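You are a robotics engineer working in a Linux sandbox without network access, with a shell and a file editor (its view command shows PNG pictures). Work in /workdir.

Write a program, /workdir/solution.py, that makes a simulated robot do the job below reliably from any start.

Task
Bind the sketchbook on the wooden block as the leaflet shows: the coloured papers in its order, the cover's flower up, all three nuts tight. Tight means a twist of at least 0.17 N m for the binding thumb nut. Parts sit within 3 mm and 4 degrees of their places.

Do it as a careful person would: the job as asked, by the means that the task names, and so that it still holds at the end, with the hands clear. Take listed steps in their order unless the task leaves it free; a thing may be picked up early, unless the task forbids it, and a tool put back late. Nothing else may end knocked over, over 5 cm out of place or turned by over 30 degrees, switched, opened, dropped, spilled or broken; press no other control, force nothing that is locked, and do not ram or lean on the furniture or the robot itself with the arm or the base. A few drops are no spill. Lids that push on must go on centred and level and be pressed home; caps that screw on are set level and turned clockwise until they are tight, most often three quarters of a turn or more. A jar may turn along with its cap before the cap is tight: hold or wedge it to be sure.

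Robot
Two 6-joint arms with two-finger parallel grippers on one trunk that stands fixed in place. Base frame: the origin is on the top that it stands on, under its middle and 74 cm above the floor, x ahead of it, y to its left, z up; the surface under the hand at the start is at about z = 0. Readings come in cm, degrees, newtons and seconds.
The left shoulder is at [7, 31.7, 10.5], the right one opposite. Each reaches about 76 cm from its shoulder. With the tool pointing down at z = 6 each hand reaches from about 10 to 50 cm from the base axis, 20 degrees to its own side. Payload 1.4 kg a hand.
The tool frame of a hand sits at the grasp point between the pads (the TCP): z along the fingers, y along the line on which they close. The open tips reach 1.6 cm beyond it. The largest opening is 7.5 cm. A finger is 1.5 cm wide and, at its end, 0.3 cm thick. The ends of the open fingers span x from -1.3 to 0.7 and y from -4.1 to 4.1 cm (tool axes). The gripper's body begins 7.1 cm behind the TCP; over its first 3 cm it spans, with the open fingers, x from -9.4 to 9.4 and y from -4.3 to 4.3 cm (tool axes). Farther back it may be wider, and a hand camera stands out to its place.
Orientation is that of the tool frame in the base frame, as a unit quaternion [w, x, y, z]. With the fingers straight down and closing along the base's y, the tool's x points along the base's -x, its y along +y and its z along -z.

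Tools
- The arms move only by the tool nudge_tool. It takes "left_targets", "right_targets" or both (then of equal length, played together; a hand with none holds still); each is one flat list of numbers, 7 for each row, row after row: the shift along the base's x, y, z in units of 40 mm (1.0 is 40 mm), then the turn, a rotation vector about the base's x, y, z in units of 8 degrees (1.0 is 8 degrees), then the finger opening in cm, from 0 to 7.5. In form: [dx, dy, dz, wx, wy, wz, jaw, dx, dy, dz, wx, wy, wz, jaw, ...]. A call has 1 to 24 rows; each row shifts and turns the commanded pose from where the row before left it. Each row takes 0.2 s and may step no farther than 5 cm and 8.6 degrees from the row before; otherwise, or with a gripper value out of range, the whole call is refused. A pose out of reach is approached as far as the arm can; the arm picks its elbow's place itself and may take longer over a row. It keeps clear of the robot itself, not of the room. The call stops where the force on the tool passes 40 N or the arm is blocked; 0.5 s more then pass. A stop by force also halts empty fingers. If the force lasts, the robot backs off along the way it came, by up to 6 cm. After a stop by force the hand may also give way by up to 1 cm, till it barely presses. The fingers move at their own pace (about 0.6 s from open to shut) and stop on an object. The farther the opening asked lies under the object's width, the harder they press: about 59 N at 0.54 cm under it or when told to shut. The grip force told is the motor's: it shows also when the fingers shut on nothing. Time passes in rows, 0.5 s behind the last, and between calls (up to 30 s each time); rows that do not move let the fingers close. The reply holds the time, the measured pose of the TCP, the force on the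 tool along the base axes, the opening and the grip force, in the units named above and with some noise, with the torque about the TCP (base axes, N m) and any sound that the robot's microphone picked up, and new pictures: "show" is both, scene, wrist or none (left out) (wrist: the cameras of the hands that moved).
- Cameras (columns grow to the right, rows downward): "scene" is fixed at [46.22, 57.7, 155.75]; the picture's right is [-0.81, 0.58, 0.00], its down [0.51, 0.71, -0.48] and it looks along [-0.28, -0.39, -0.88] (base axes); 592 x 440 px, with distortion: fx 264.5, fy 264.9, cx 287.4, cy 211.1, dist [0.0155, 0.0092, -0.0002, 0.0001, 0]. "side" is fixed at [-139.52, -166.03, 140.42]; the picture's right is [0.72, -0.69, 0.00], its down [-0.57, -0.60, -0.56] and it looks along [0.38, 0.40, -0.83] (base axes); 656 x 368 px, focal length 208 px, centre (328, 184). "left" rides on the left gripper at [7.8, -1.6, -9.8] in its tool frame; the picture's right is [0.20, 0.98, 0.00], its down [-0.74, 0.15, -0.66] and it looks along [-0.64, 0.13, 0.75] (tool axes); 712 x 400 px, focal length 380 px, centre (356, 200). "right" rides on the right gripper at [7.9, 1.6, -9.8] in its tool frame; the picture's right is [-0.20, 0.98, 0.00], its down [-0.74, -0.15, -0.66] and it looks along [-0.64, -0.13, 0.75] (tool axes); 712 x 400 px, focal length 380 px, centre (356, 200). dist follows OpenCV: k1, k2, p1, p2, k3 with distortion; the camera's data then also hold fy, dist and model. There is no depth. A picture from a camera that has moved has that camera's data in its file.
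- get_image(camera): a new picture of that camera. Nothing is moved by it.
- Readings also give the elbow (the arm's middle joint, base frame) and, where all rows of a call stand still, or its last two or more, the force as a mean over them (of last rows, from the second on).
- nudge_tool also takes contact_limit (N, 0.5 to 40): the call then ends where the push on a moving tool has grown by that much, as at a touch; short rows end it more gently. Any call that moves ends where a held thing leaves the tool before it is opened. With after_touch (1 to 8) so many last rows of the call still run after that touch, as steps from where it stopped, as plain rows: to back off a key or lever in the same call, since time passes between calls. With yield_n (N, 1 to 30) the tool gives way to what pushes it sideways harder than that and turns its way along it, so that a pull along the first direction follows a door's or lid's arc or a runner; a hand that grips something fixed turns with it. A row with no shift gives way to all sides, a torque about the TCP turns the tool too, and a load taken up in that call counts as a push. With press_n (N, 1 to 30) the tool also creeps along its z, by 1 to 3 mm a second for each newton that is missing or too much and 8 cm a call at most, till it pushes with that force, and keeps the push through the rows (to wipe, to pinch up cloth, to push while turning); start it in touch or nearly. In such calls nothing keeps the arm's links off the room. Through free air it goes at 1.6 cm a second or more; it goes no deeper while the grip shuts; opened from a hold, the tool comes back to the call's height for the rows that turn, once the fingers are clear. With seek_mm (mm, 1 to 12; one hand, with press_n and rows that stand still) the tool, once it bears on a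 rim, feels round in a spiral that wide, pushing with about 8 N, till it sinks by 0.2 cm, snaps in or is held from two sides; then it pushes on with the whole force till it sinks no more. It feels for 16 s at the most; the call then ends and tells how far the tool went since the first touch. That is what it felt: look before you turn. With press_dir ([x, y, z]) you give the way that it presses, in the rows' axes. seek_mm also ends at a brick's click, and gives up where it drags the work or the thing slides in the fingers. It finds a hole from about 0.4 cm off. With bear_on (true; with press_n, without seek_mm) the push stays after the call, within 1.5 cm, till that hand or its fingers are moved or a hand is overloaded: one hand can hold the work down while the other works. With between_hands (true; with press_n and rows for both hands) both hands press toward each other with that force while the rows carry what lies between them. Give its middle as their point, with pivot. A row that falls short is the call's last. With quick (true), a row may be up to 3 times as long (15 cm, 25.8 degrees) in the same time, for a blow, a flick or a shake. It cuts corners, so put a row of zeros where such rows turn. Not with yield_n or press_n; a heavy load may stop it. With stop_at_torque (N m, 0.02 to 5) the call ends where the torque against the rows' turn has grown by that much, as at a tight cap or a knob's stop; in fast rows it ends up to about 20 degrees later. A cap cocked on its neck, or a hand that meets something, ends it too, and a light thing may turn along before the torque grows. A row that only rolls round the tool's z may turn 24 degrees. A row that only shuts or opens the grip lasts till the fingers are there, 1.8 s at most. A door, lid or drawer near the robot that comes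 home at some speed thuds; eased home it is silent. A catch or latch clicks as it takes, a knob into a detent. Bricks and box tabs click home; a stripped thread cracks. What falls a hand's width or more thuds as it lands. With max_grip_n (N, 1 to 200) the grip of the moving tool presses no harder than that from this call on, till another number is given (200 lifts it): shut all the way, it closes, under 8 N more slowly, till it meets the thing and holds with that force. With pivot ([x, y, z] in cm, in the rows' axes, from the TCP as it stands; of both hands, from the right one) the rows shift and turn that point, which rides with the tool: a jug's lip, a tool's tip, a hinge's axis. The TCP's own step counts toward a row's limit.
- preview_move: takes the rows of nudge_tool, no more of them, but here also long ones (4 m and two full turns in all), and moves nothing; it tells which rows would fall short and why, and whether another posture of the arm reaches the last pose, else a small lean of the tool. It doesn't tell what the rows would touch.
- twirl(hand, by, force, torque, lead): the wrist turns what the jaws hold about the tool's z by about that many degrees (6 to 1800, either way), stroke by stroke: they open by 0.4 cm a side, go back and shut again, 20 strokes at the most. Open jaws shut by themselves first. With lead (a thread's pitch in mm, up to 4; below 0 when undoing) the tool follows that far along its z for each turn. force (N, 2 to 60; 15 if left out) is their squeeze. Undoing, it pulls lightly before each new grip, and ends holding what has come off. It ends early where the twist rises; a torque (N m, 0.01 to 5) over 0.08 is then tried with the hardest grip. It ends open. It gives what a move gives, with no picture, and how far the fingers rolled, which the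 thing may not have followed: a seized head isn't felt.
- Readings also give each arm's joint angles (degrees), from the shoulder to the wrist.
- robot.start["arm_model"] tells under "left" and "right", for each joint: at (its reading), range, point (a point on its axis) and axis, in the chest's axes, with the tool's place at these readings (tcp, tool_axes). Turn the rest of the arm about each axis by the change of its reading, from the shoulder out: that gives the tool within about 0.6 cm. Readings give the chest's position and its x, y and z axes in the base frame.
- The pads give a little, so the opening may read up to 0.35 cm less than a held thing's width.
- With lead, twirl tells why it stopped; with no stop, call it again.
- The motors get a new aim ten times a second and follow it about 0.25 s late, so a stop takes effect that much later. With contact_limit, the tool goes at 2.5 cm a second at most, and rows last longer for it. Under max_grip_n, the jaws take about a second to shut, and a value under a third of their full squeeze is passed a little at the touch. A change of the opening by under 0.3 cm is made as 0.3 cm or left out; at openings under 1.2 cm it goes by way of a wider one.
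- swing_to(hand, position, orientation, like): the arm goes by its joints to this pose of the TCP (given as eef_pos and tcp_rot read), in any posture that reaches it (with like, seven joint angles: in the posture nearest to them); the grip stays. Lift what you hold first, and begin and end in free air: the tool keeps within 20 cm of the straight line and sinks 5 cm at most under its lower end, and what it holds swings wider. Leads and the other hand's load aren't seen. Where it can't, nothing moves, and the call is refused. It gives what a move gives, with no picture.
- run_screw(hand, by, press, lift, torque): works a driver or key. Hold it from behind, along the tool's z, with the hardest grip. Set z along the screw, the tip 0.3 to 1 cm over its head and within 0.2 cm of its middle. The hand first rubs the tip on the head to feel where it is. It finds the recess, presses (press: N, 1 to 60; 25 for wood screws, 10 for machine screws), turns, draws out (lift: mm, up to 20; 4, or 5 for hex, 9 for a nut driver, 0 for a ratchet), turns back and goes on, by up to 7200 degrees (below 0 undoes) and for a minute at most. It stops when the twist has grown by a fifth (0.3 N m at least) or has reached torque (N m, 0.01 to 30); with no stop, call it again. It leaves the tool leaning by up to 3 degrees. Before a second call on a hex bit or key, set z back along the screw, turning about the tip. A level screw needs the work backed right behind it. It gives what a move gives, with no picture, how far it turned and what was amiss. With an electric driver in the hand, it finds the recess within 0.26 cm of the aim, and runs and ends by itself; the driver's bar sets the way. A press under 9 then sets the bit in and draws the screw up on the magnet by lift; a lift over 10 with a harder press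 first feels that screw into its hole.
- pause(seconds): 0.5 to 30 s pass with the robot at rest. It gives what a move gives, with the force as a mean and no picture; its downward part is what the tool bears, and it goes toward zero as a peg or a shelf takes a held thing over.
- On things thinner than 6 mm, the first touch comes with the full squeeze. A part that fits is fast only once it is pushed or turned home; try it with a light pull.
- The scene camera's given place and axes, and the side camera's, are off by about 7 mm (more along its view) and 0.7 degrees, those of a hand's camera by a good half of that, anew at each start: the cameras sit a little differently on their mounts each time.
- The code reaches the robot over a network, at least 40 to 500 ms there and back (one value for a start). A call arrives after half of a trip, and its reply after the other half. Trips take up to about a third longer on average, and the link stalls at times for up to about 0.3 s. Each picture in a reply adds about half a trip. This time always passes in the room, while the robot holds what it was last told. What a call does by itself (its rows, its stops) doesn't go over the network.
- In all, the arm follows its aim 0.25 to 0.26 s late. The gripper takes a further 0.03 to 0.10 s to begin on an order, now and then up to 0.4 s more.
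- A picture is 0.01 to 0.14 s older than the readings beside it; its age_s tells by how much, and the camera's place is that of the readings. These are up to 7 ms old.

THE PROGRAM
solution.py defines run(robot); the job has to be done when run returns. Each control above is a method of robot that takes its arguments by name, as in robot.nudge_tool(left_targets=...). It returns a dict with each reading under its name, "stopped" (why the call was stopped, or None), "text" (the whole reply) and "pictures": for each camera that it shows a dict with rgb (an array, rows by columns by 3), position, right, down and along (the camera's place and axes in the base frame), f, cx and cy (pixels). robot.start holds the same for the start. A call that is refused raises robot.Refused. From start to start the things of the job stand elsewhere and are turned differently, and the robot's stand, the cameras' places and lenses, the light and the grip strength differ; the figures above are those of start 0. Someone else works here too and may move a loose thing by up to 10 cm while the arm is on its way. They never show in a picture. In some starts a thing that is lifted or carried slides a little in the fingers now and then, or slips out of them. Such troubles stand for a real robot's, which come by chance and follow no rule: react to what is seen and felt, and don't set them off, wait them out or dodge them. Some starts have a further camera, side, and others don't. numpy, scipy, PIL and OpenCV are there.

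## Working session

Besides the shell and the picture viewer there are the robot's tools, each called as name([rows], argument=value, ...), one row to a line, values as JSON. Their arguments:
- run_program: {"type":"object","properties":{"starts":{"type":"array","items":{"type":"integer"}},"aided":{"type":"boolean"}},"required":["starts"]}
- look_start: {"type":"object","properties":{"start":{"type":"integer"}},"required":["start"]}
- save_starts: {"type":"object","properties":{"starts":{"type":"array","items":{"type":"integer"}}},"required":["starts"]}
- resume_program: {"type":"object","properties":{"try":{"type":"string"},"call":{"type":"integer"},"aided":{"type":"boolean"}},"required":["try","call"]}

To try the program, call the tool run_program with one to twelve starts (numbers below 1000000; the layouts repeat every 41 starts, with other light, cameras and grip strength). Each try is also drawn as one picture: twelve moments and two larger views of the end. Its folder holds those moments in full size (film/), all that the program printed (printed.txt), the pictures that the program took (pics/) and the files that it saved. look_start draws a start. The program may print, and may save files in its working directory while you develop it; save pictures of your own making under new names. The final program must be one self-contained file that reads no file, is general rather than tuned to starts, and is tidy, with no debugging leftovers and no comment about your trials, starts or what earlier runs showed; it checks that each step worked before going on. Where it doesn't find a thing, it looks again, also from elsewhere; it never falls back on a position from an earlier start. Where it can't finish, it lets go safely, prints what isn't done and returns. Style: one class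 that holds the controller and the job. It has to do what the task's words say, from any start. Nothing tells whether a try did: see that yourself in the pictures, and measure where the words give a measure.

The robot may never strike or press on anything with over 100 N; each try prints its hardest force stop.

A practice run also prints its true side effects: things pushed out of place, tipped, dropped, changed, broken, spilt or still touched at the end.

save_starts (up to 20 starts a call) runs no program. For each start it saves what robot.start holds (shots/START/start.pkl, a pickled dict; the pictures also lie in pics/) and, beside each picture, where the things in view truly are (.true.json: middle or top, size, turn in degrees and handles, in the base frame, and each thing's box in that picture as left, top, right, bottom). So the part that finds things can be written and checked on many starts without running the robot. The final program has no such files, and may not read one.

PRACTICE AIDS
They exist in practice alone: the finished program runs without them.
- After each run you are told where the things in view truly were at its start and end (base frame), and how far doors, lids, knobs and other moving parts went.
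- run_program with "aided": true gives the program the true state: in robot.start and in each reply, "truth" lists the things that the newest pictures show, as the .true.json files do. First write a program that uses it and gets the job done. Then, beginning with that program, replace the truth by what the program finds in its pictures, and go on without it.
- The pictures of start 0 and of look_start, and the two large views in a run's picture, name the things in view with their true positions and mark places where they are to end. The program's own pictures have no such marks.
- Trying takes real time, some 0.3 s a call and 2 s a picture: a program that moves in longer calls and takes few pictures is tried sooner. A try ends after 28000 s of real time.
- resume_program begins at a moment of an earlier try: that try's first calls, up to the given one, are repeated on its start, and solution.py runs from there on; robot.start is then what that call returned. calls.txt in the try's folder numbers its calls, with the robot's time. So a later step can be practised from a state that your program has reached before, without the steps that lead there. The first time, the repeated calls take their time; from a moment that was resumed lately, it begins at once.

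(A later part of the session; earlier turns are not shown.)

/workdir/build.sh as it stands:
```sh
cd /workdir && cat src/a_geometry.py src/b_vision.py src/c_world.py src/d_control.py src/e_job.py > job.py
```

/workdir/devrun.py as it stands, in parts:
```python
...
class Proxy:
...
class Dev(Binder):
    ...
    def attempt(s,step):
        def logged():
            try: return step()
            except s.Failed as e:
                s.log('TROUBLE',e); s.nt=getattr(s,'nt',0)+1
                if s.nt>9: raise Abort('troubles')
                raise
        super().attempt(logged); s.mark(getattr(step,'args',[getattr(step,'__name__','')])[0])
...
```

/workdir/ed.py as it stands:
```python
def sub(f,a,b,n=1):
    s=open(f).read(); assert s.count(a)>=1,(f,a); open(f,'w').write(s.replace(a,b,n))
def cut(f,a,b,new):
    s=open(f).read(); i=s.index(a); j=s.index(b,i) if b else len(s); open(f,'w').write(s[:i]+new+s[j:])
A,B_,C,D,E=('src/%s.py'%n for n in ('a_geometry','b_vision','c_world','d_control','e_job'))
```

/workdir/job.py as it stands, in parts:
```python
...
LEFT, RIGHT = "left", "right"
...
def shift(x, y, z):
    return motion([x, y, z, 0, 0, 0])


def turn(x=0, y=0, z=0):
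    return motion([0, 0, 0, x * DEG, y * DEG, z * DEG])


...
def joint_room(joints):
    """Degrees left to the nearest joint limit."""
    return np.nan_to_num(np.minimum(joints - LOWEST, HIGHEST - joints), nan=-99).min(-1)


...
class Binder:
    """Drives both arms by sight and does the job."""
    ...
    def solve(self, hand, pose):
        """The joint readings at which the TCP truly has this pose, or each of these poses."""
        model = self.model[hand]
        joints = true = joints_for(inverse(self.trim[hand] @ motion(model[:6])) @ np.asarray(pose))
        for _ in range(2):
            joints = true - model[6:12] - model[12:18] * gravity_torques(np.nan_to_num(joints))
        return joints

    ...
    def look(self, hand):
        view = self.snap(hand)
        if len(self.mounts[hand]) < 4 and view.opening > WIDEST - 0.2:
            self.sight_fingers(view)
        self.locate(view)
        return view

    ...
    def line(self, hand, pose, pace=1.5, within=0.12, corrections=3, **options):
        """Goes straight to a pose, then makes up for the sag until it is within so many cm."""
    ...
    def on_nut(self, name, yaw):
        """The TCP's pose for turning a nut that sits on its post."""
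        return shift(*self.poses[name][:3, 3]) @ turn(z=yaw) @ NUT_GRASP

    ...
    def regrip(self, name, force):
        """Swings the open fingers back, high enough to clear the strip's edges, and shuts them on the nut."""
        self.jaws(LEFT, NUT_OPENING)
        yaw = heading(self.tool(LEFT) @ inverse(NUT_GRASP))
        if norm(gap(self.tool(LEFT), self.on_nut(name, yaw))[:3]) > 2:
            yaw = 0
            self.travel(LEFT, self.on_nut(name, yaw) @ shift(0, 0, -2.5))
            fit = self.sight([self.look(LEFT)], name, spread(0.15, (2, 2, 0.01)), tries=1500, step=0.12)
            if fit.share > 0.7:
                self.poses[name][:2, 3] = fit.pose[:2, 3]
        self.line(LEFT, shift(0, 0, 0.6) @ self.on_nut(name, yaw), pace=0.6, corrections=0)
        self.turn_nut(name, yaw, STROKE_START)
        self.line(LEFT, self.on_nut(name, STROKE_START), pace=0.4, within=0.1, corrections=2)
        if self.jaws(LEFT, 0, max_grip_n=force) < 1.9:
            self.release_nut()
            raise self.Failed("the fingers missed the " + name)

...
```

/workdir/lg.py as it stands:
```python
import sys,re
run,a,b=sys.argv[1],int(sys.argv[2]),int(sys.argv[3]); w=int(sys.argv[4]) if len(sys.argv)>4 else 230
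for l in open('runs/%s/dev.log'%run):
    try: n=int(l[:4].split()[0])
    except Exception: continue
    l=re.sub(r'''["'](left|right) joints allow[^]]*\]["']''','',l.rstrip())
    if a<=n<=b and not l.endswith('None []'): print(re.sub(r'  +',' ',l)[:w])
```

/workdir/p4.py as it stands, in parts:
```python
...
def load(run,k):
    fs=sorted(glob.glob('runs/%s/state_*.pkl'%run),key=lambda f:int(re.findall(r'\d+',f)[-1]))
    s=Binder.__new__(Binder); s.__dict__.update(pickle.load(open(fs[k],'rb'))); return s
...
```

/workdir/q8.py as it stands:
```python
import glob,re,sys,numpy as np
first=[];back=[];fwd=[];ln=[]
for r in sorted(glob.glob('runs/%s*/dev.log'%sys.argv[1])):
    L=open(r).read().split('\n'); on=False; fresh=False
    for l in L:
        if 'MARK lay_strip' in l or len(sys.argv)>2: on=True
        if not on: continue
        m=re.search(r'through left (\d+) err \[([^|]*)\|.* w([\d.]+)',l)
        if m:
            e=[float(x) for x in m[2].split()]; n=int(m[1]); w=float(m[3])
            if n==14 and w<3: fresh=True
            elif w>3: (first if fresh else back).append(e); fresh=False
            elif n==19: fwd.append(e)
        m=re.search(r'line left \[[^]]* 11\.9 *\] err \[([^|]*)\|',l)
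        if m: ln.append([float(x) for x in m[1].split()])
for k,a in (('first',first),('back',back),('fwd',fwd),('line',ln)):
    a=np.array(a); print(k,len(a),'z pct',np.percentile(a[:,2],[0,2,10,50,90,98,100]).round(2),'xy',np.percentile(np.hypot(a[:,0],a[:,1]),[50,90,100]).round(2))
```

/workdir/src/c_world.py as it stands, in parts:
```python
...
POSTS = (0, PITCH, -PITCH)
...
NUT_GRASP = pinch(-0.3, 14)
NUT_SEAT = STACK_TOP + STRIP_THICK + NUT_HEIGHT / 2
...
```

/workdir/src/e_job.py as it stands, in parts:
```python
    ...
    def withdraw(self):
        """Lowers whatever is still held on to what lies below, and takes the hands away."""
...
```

```bash
cd /workdir && cat > q9.py <<'E'
from devtools import *
for r in sorted(glob.glob('runs/030*')):
    f=sorted(glob.glob(r+'/state_*.pkl'),key=lambda f:int(f.split('_')[-1][:-4]))[-1]
    s=Binder.__new__(Binder); s.__dict__.update(pickle.load(open(f,'rb'))); s.trim[LEFT]=np.eye(4)
    out=[]
    for rise in (0.05,0.8):
        out.append([round(float(joint_room(s.solve(LEFT,[shift(2.7,y,NUT_SEAT+rise)@turn(z=a)@NUT_GRASP for a in range(-60,81,10)])).min()),1) for y in POSTS])
    print(r,s.model[LEFT][:2].round(),out)
E
python3 q9.py
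cat > solution.py <<'E'
import sys; sys.path.insert(0,'/workdir')
from devrun import *
def run(robot):
    s=Dev.__new__(Dev); s.__dict__.update(pickle.load(open('/workdir/q7.pkl','rb'))); s.robot=Proxy(robot,673)
    s._B=np.array([41,39,0.]); s.opening={LEFT:3.4,RIGHT:1}
    s.state=robot.pause(seconds=0.5)
    s.poses['nut 1']=shift(2.74,-0.04,10.8)
    s.look(LEFT)
    try:
        s.attempt(partial(s.run_down,'nut 1')); s.attempt(partial(s.tighten,'nut 1')); s.withdraw()
    except Exception: traceback.print_exc(limit=-3,file=sys.stdout)
E
```

```text
runs/030_start111 [-36.  -4.] [[8.8, 8.3, 6.8], [7.0, 6.4, 5.0]]
runs/030_start115 [-35.  -4.] [[11.3, 10.8, 9.2], [9.5, 9.0, 7.4]]
runs/030_start118 [-34.  -4.] [[14.6, 13.4, 12.6], [12.8, 11.7, 10.8]]
runs/030_start119 [-35.  -4.] [[12.2, 11.4, 10.1], [10.4, 9.6, 8.3]]
runs/030_start120 [-29.  -4.] [[18.6, 17.5, 16.3], [16.9, 15.8, 14.5]]
runs/030_start121 [-33.  -4.] [[18.4, 17.7, 16.2], [16.6, 15.9, 14.4]]
runs/030_start123 [-35.  -4.] [[12.7, 11.7, 10.7], [10.9, 9.9, 8.9]]
runs/030_start124 [-36.  -4.] [[9.7, 8.8, 7.7], [7.9, 7.0, 6.0]]
runs/030_start125 [-34.  -4.] [[14.4, 13.5, 12.4], [12.7, 11.7, 10.6]]
runs/030_start126 [-34.  -4.] [[14.1, 13.4, 12.1], [12.4, 11.6, 10.3]]
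runs/030_start127 [-29.  -9.] [[16.2, 13.0, 17.5], [14.5, 11.2, 15.8]]
runs/030_start96 [-28.  -4.] [[19.3, 18.1, 16.9], [17.6, 16.4, 15.2]]
```

resume_program(try="031_start133", call=672, aided=true)

```text
start 133: the program ran to its end; ended at 1128 s after 139 calls; force stops 0; side effects: none; picture: runs/034_start133/film.png
truly, at the start (base frame, cm): post bar middle [27.1, 47.3, 3.5], turned -8.0 degrees; back cover middle [37.8, 13.5, 6.8], turned 90.0 degrees; white paper block middle [41.8, 64.5, 6.8], turned 90.0 degrees; yellow paper block middle [45.8, 13.5, 6.8], turned 90.0 degrees; pink paper block middle [45.8, 64.5, 6.8], turned 90.0 degrees; blue paper block middle [33.8, 13.5, 6.8], turned 90.0 degrees; green paper block middle [37.8, 64.5, 6.8], turned 90.0 degrees; brown paper block middle [41.8, 13.5, 6.8], turned 90.0 degrees; front cover middle [33.8, 64.5, 6.8], turned 90.0 degrees; spine strip middle [25.5, 12.0, 2.2], turned -90.0 degrees; binding thumb nut middle [26.8, 63.3, 1.5], turned -127.0 degrees; binding thumb nut middle [20.6, 31.9, 1.5], turned -171.0 degrees; binding thumb nut middle [25.8, 30.5, 1.5], turned 33.0 degrees; yellow t-shirt middle [43.7, -16.0, 2.2], its own corners (two of the hem, then the upper outer ends) [[38.7, -18.3, 0.3], [44.1, -15.4, 0.2], [46.9, -22.2, 0.1], [39.3, -4.5, 0.1]], the middle of its top edge [48.2, -12.5, 0.2], 22% lying open; bookbinding board middle [35.0, 39.0, 2.0], turned -90.0 degrees; binding block middle [41.0, 39.0, 3.4], turned -90.0 degrees
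truly, at the end (base frame, cm): post bar middle [43.7, 39.0, 8.1], turned -91.0 degrees; back cover middle [38.9, 39.0, 6.1], turned 89.0 degrees; white paper block middle [38.9, 39.0, 6.4], turned -91.0 degrees; yellow paper block middle [38.9, 39.0, 6.9], turned 89.0 degrees; pink paper block middle [38.9, 39.0, 7.4], turned -91.0 degrees; blue paper block middle [38.9, 39.0, 7.9], turned 89.0 degrees; green paper block middle [38.9, 39.0, 8.3], turned -91.0 degrees; brown paper block middle [39.0, 39.0, 8.8], turned 89.0 degrees; front cover middle [38.9, 39.0, 9.2], turned -92.0 degrees; spine strip middle [43.8, 38.9, 9.6], turned 89.0 degrees; binding thumb nut middle [26.8, 63.3, 1.5], turned -128.0 degrees; binding thumb nut middle [20.6, 31.9, 1.5], turned -171.0 degrees; binding thumb nut middle [43.7, 39.0, 10.4], turned -137.0 degrees; yellow t-shirt middle [43.7, -16.0, 2.2], its own corners (two of the hem, then the upper outer ends) [[38.7, -18.3, 0.3], [44.1, -15.4, 0.2], [46.9, -22.2, 0.1], [39.3, -4.5, 0.1]], the middle of its top edge [48.2, -12.5, 0.2], 22% lying open; bookbinding board middle [35.0, 39.0, 2.0], turned -90.0 degrees; binding block middle [41.0, 39.0, 3.4], turned -90.0 degrees
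```

```bash
cd /workdir && cp job.py solution.py; python3 lg.py 034_start133 670 705 150; echo ...; python3 lg.py 034_start133 755 815 150 | cut -c1-150; python3 q8.py 034 x
```

```text
674 locate left 0.88 452 [-0.14 0.05 -0.09 | 0.20 0.01 0.25]
675 jaws left 3.4 F[-0. -0. -1.] T[ 0.01 -0.02 -0.01] w3.38 g 0.0
676 line left [ 2.54 0.29 12.65] err [0.16 0.02 -0.55 | -0.68 0.13 -0.44] F[ 0. 0. -1.] T[ 0. -0.02 0. ] w3.38 room 11
677 through left 19 err [0.13 -0.05 0.24 | -0.20 -0.46 -1.20] F[-2. -0. 0.] T[-0.07 0. -0.04] w3.38 g 0.1
678 line left [ 2.67 -0.42 12.05] err [-0.03 0.07 0.03 | 0.17 0.18 0.04] F[2. 1. 1.] T[-0.02 0.04 -0.03] w3.38 room 13
679 jaws left 0 F[ 3. 0. -0.] T[-0.02 -0.01 -0.02] w2.19 g 20.6
680 through left 19 err [-0.08 0.20 -0.12 | 0.25 0.04 0.85] F[2. 0. 0.] T[ 0.09 -0.02 0.03] w2.16 g 27.3
681 jaws left 3.4 F[-0. 0. -1.] T[0.02 0. 0.03] w3.38 g 0.0
682 line left [ 2.54 0.29 12.65] err [0.09 -0.01 0.12 | -0.03 -0.35 -0.15] F[2. 0. 0.] T[ 0.03 -0.01 0.01] w3.38 room 10
683 through left 19 err [0.04 -0.24 0.67 | 0.23 -0.16 -0.50] F[-3. -0. -1.] T[-0.03 -0.05 -0.03] w3.38 g 0.0
685 line left [ 2.67 -0.42 12.05] err [0.01 0.01 -0.05 | 0.24 0.09 0.03] F[-2. -1. -0.] T[ 0.02 0.05 -0.08] w3.38 room 13
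686 jaws left 0 F[-5. -1. 0.] T[ 0.02 -0.01 -0.01] w2.23 g 20.2
687 through left 19 err [-0.07 0.17 -0.07 | 0.08 0.39 0.70] F[-4. -1. -0.] T[-0.07 0.02 0.05] w2.16 g 26.1
688 jaws left 3.4 F[-3. -1. -2.] T[ 0.07 0. -0.02] w3.36 g 0.0
689 line left [ 2.54 0.29 12.65] err [0.07 0.07 -0.12 | 0.07 -0.14 -0.16] F[-2. -0. -1.] T[ 0.04 -0.04 0. ] w3.36 room 10
690 through left 19 err [0.14 -0.16 0.64 | -0.01 -0.05 -0.65] F[-3. -1. -2.] T[-0.03 -0.04 -0.01] w3.36 g 0.1
692 line left [ 2.67 -0.42 12.05] err [0.06 -0.03 -0.05 | -0.09 0.09 0.27] F[-1. -1. -2.] T[-0.03 0. -0.03] w3.36 room 13
693 jaws left 0 F[ 1. 1. -1.] T[0.01 0.01 0. ] w2.23 g 20.9
694 through left 19 err [-0.11 0.18 -0.02 | 0.00 0.03 0.68] F[-4. -0. 0.] T[-0.01 0.02 0.07] w2.16 g 24.7
695 jaws left 3.4 F[ 1. -1. -0.] T[-0.01 -0.01 -0.01] w3.38 g 0.1
696 line left [ 2.54 0.29 12.65] err [0.13 -0.02 0.14 | -0.02 -0.37 -0.51] F[-4. -0. -1.] T[-0.01 0. -0.01] w3.38 room 10
697 through left 19 err [0.17 -0.18 0.77 | 0.33 -0.04 -0.89] F[-3. -1. -2.] T[-0.02 -0.03 -0.02] w3.38 g 0.1
699 line left [ 2.67 -0.42 12.05] err [-0.02 0.01 0.01 | 0.05 -0.08 0.25] F[-0. -1. -0.] T[ 0. -0.01 -0.04] w3.38 room 13
700 jaws left 0 F[-2. 0. -0.] T[-0.03 -0.03 -0.02] w2.21 g 20.8
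701 through left 19 err [-0.07 0.32 -0.01 | 0.12 0.79 1.08] F[ 0. -0. 1.] T[0.18 0.03 0.03] w2.16 g 25.3
702 jaws left 3.4 F[ 1. 0. -0.] T[0.02 0.06 0.05] w3.36 g 0.0
703 line left [ 2.54 0.29 12.65] err [0.24 0.09 -0.13 | -0.03 -0.09 -0.22] F[-0. -0. -0.] T[ 0.02 -0.01 -0.01] w3.36 room 10
704 through left 19 err [0.24 -0.08 0.74 | 0.14 -0.24 -0.51] F[-4. -0. -2.] T[-0.01 -0.02 -0.07] w3.36 g 0.1
...
755 !! nudge_tool stopped in row 7 (left hand): the torque grew by the amount asked; the commanded pose is now the measured one []
755 through left 19 err [-0.19 -0.51 -0.04 | 0.52 0.31 98.77] F[-1. -1. 2.] T[ 0.01 0.03 -0.04] w2.14 g 25.4
756 jaws left 3.4 F[-0. -0. -1.] T[-0.01 0.01 0.02] w3.45 g 0.2
757 step left [-0.54 -0.46 2.92 | 0.00 0.00 0.00] went [-0.39 -0.46 2.78 | -0.15 0.05 0.25] F[-2. -0. -2.] T[0.01 0.01 0.01] w3.45
757 MARK nut 1 t 1072.7
758 jaws left 3.4 F[-1. 0. -2.] T[-0.04 -0.06 -0.06] w3.45 g 0.1
758 route left 1 vias to [13. 21. 75. 70. -2. 12.] 0.0s
760 line left [ 1.75 -0.04 14.33] err [-0.02 -0.04 0.02 | 0.26 -0.04 -0.10] F[-2. -2. -1.] T[0.01 0. 0.01] w3.45 room 18
761 locate left 0.67 195 [-0.14 0.17 0.00 | -0.18 -0.25 -0.13]
761 sight nut 1 0.96 114 at [2.84 0.05 10.50 | -0.28 -0.95 -0.00] d [0.10 0.09 -0.15 | -0.28 -0.95 -0.00] truth [-20.4 -7.1 1.5] y-171 t0 [ 2.8 -0.1 1
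762 line left [ 2.45 0.05 12.5 ] err [0.06 0.20 0.06 | -0.03 0.20 -0.24] F[-1. -0. 1.] T[ 0. 0.04 -0.01] w3.45 room 21
763 through left 12 err [0.25 0.02 0.65 | -0.29 -0.42 -0.35] F[-0. 1. 0.] T[-0.03 -0.03 -0.05] w3.45 g 0.1
765 line left [ 2.77 -0.33 11.9 ] err [0.05 0.03 0.06 | -0.01 -0.08 0.10] F[3. 1. 2.] T[ 0. 0.01 -0.03] w3.45 room 13
766 jaws left 0 F[-3. -0. 0.] T[-0.02 -0.13 0.02] w2.16 g 55.0
767 through left 2 err [-0.11 0.07 0.04 | 0.11 0.09 0.96] F[ 3. -1. 2.] T[-0.05 0. 0.12] w2.16 g 55.0
768 through left 2 err [-0.10 0.05 0.06 | 0.05 0.11 1.24] F[ 2. -0. 1.] T[-0.09 -0.05 0.14] w2.16 g 55.6
769 through left 2 err [-0.11 0.05 0.06 | 0.12 0.05 1.11] F[3. 0. 2.] T[-0.16 0.02 0.12] w2.14 g 54.8
770 through left 2 err [-0.09 0.06 0.04 | 0.03 0.21 1.50] F[2. 1. 2.] T[-0.15 -0.12 0.13] w2.14 g 55.3
771 through left 2 err [-0.09 0.04 0.04 | 0.04 0.13 1.45] F[1. 0. 1.] T[-0.18 -0.11 0.12] w2.14 g 55.2
772 through left 2 err [-0.11 0.03 0.06 | 0.02 0.12 1.45] F[ 1. 0. -0.] T[-0.11 -0.02 0.18] w2.14 g 54.5
773 through left 2 err [-0.11 0.04 0.06 | 0.03 0.19 1.25] F[3. 1. 0.] T[-0.15 -0.05 0.13] w2.14 g 54.8
774 through left 2 err [-0.13 0.16 0.05 | -0.09 0.29 1.29] F[ 2. -0. 1.] T[0.14 0.02 0.16] w2.14 g 55.0
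775 through left 2 err [-0.16 0.09 0.04 | -0.19 0.35 1.44] F[ 2. -0. 1.] T[0.04 0.08 0.18] w2.14 g 55.0
776 through left 2 err [-0.15 0.13 0.05 | -0.10 0.27 1.32] F[4. 0. 1.] T[0.06 0.07 0.21] w2.14 g 55.1
777 through left 2 err [-0.13 0.02 0.03 | -0.03 0.14 1.38] F[ 1. 0. -1.] T[-0.13 -0.01 0.16] w2.14 g 55.1
778 through left 2 err [-0.15 0.10 0.04 | -0.07 0.27 1.34] F[ 2. -0. 1.] T[ 0.1 -0.08 0.23] w2.14 g 55.0
779 through left 2 err [-0.17 0.12 0.01 | -0.14 0.14 1.51] F[ 2. -1. 1.] T[-0.07 0.18 0.14] w2.14 g 55.0
780 through left 2 err [-0.11 0.14 0.04 | -0.12 0.41 1.32] F[-5. -2. -0.] T[ 0.2 -0.19 0.15] w2.14 g 55.1
781 through left 2 err [-0.11 0.07 0.05 | -0.15 0.43 1.43] F[ 3. -1. 1.] T[ 0.14 -0.17 0.16] w2.14 g 54.7
782 through left 2 err [-0.17 0.10 0.02 | -0.19 0.16 1.82] F[-3. -1. 0.] T[0.02 0.12 0.12] w2.14 g 55.5
783 through left 2 err [-0.14 0.15 0.04 | -0.18 0.27 1.48] F[-1. -2. -0.] T[ 0.2 -0.13 0.16] w2.14 g 55.0
784 through left 2 err [-0.13 0.14 0.02 | -0.20 0.13 1.64] F[ 2. -1. 1.] T[ 0.11 -0.04 0.14] w2.14 g 55.0
785 through left 2 err [-0.14 0.14 0.02 | -0.25 0.43 1.44] F[ 0. -0. 0.] T[ 0.18 -0.22 0.21] w2.14 g 54.8
786 through left 2 err [-0.14 0.16 -0.00 | -0.43 0.54 1.46] F[-2. -1. -0.] T[ 0.07 -0.22 0.13] w2.14 g 54.9
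787 jaws left 3.4 F[-1. -1. -1.] T[0.02 0.05 0.05] w3.36 g 0.1
788 line left [ 2.64 0.38 12.5 ] err [0.16 -0.03 -0.01 | -0.11 -0.15 -0.27] F[-1. 0. -2.] T[ 0.02 -0.02 -0.05] w3.36 room 10
789 through left 19 err [0.15 -0.07 0.67 | 0.00 -0.02 -0.38] F[-1. -1. -2.] T[-0.02 0. 0.01] w3.36 g 0.0
791 line left [ 2.77 -0.33 11.9 ] err [-0.06 0.03 0.02 | 0.24 -0.02 0.11] F[2. 0. 1.] T[-0.03 0.03 -0.02] w3.36 room 13
792 jaws left 0 F[-2. -0. 0.] T[ 0.02 -0.05 0.01] w2.14 g 54.7
793 through left 2 err [-0.15 0.07 -0.00 | 0.19 0.09 1.61] F[ 3. -1. 2.] T[-0.02 0.1 0.24] w2.14 g 55.2
794 through left 2 err [-0.13 0.01 -0.03 | 0.28 0.08 1.83] F[-2. -1. 0.] T[ 0.01 -0.08 0.2 ] w2.14 g 54.7
795 through left 2 err [-0.17 0.04 -0.01 | 0.21 0.18 1.97] F[2. 1. 4.] T[-0.09 -0.15 0.18] w2.14 g 55.0
796 through left 2 err [-0.18 0.03 -0.02 | 0.12 0.24 1.76] F[1. 1. 4.] T[-0.03 -0.18 0.21] w2.14 g 54.7
797 through left 2 err [-0.21 0.00 -0.01 | -0.02 0.09 2.06] F[ 3. -1. 5.] T[-0.01 0.17 0.21] w2.14 g 54.9
798 through left 2 err [-0.19 0.01 -0.01 | -0.04 0.44 2.09] F[-1. -1. -1.] T[-0.06 -0.22 0.21] w2.14 g 55.3
799 through left 2 err [-0.22 0.00 -0.00 | -0.07 0.15 2.19] F[ 3. -0. 5.] T[-0.02 0.13 0.24] w2.14 g 54.8
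800 through left 2 err [-0.23 0.08 -0.04 | -0.24 0.36 2.34] F[-4. -1. 0.] T[-0.06 -0.12 0.24] w2.14 g 54.9
801 through left 2 err [-0.22 0.06 -0.02 | -0.19 0.46 2.26] F[-4. -2. 0.] T[ 0.05 -0.15 0.25] w2.14 g 55.1
802 through left 2 err [-0.24 0.12 -0.03 | -0.34 0.36 2.23] F[-3. -2. -0.] T[0.14 0.02 0.22] w2.14 g 54.7
803 through left 2 err [-0.22 0.06 -0.03 | -0.27 0.24 2.40] F[-5. -2. -0.] T[-0.07 -0.05 0.31] w2.14 g 54.4
804 through left 2 err [-0.26 0.15 -0.04 | -0.31 0.17 2.35] F[-2. -2. -1.] T[0.15 0.1 0.26] w2.14 g 55.5
805 through left 2 err [-0.23 0.11 -0.04 | -0.25 0.29 2.54] F[-5. -1. 1.] T[ 0.23 -0.16 0.23] w2.14 g 54.8
806 through left 2 err [-0.21 0.11 -0.03 | -0.34 0.47 2.22] F[-5. -2. 0.] T[ 0.23 -0.11 0.31] w2.14 g 55.3
807 through left 2 err [-0.21 0.15 -0.04 | -0.21 0.48 2.83] F[-4. -2. 0.] T[ 0.06 -0.05 0.32] w2.14 g 55.0
808 through left 2 err [-0.19 -0.01 -0.03 | -0.57 0.63 4.83] F[-1. -2. 0.] T[ 0.07 -0.04 0.68] w2.14 g 54.8
809 jaws left 3.4 F[-4. -2. -1.] T[ 0.06 -0.03 0. ] w3.45 g 0.0
810 step left [-0.63 0.38 2.91 | 0.00 0.00 0.00] went [-0.54 0.50 2.64 | -0.07 0.10 -0.23] F[ 1. -1. -2.] T[ 0.04 -0.02 -0.02] w3.45
810 MARK nut 1 t 1124.4
810 route left 0 vias to [ 60. -15. 92. 75. 0. 0.] 0.0sTraceback (most recent call last):
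  File "/workdir/q8.py", line 17, in <module>
    a=np.array(a); print(k,len(a),'z pct',np.percentile(a[:,2],[0,2,10,50,90,98,100]).round(2),'xy',np.percentile(np.hypot(a[:,0],a[:,1]),[50,90,100]).round(2))
                                                        ~^^^^^
IndexError: too many indices for array: array is 1-dimensional, but 2 were indexed
```

```bash
cd /workdir && python3 - <<'E'
from ed import *
sub(E,"self.line(LEFT, shift(0, 0, 0.6) @ self.on_nut(name, yaw), pace=0.6, corrections=0)","self.line(LEFT, shift(0, 0, 0.6) @ self.on_nut(name, yaw), pace=0.6, within=0.35, corrections=1)")
E
sh build.sh; cp job.py solution.py; awk 'length>120' solution.py | head; python3 -c "import ast;ast.parse(open('solution.py').read())"; md5sum solution.py; cp -r src src_v9
```

```text
341891b32d4d08ecff2c55d818c9d0e5  solution.py
```

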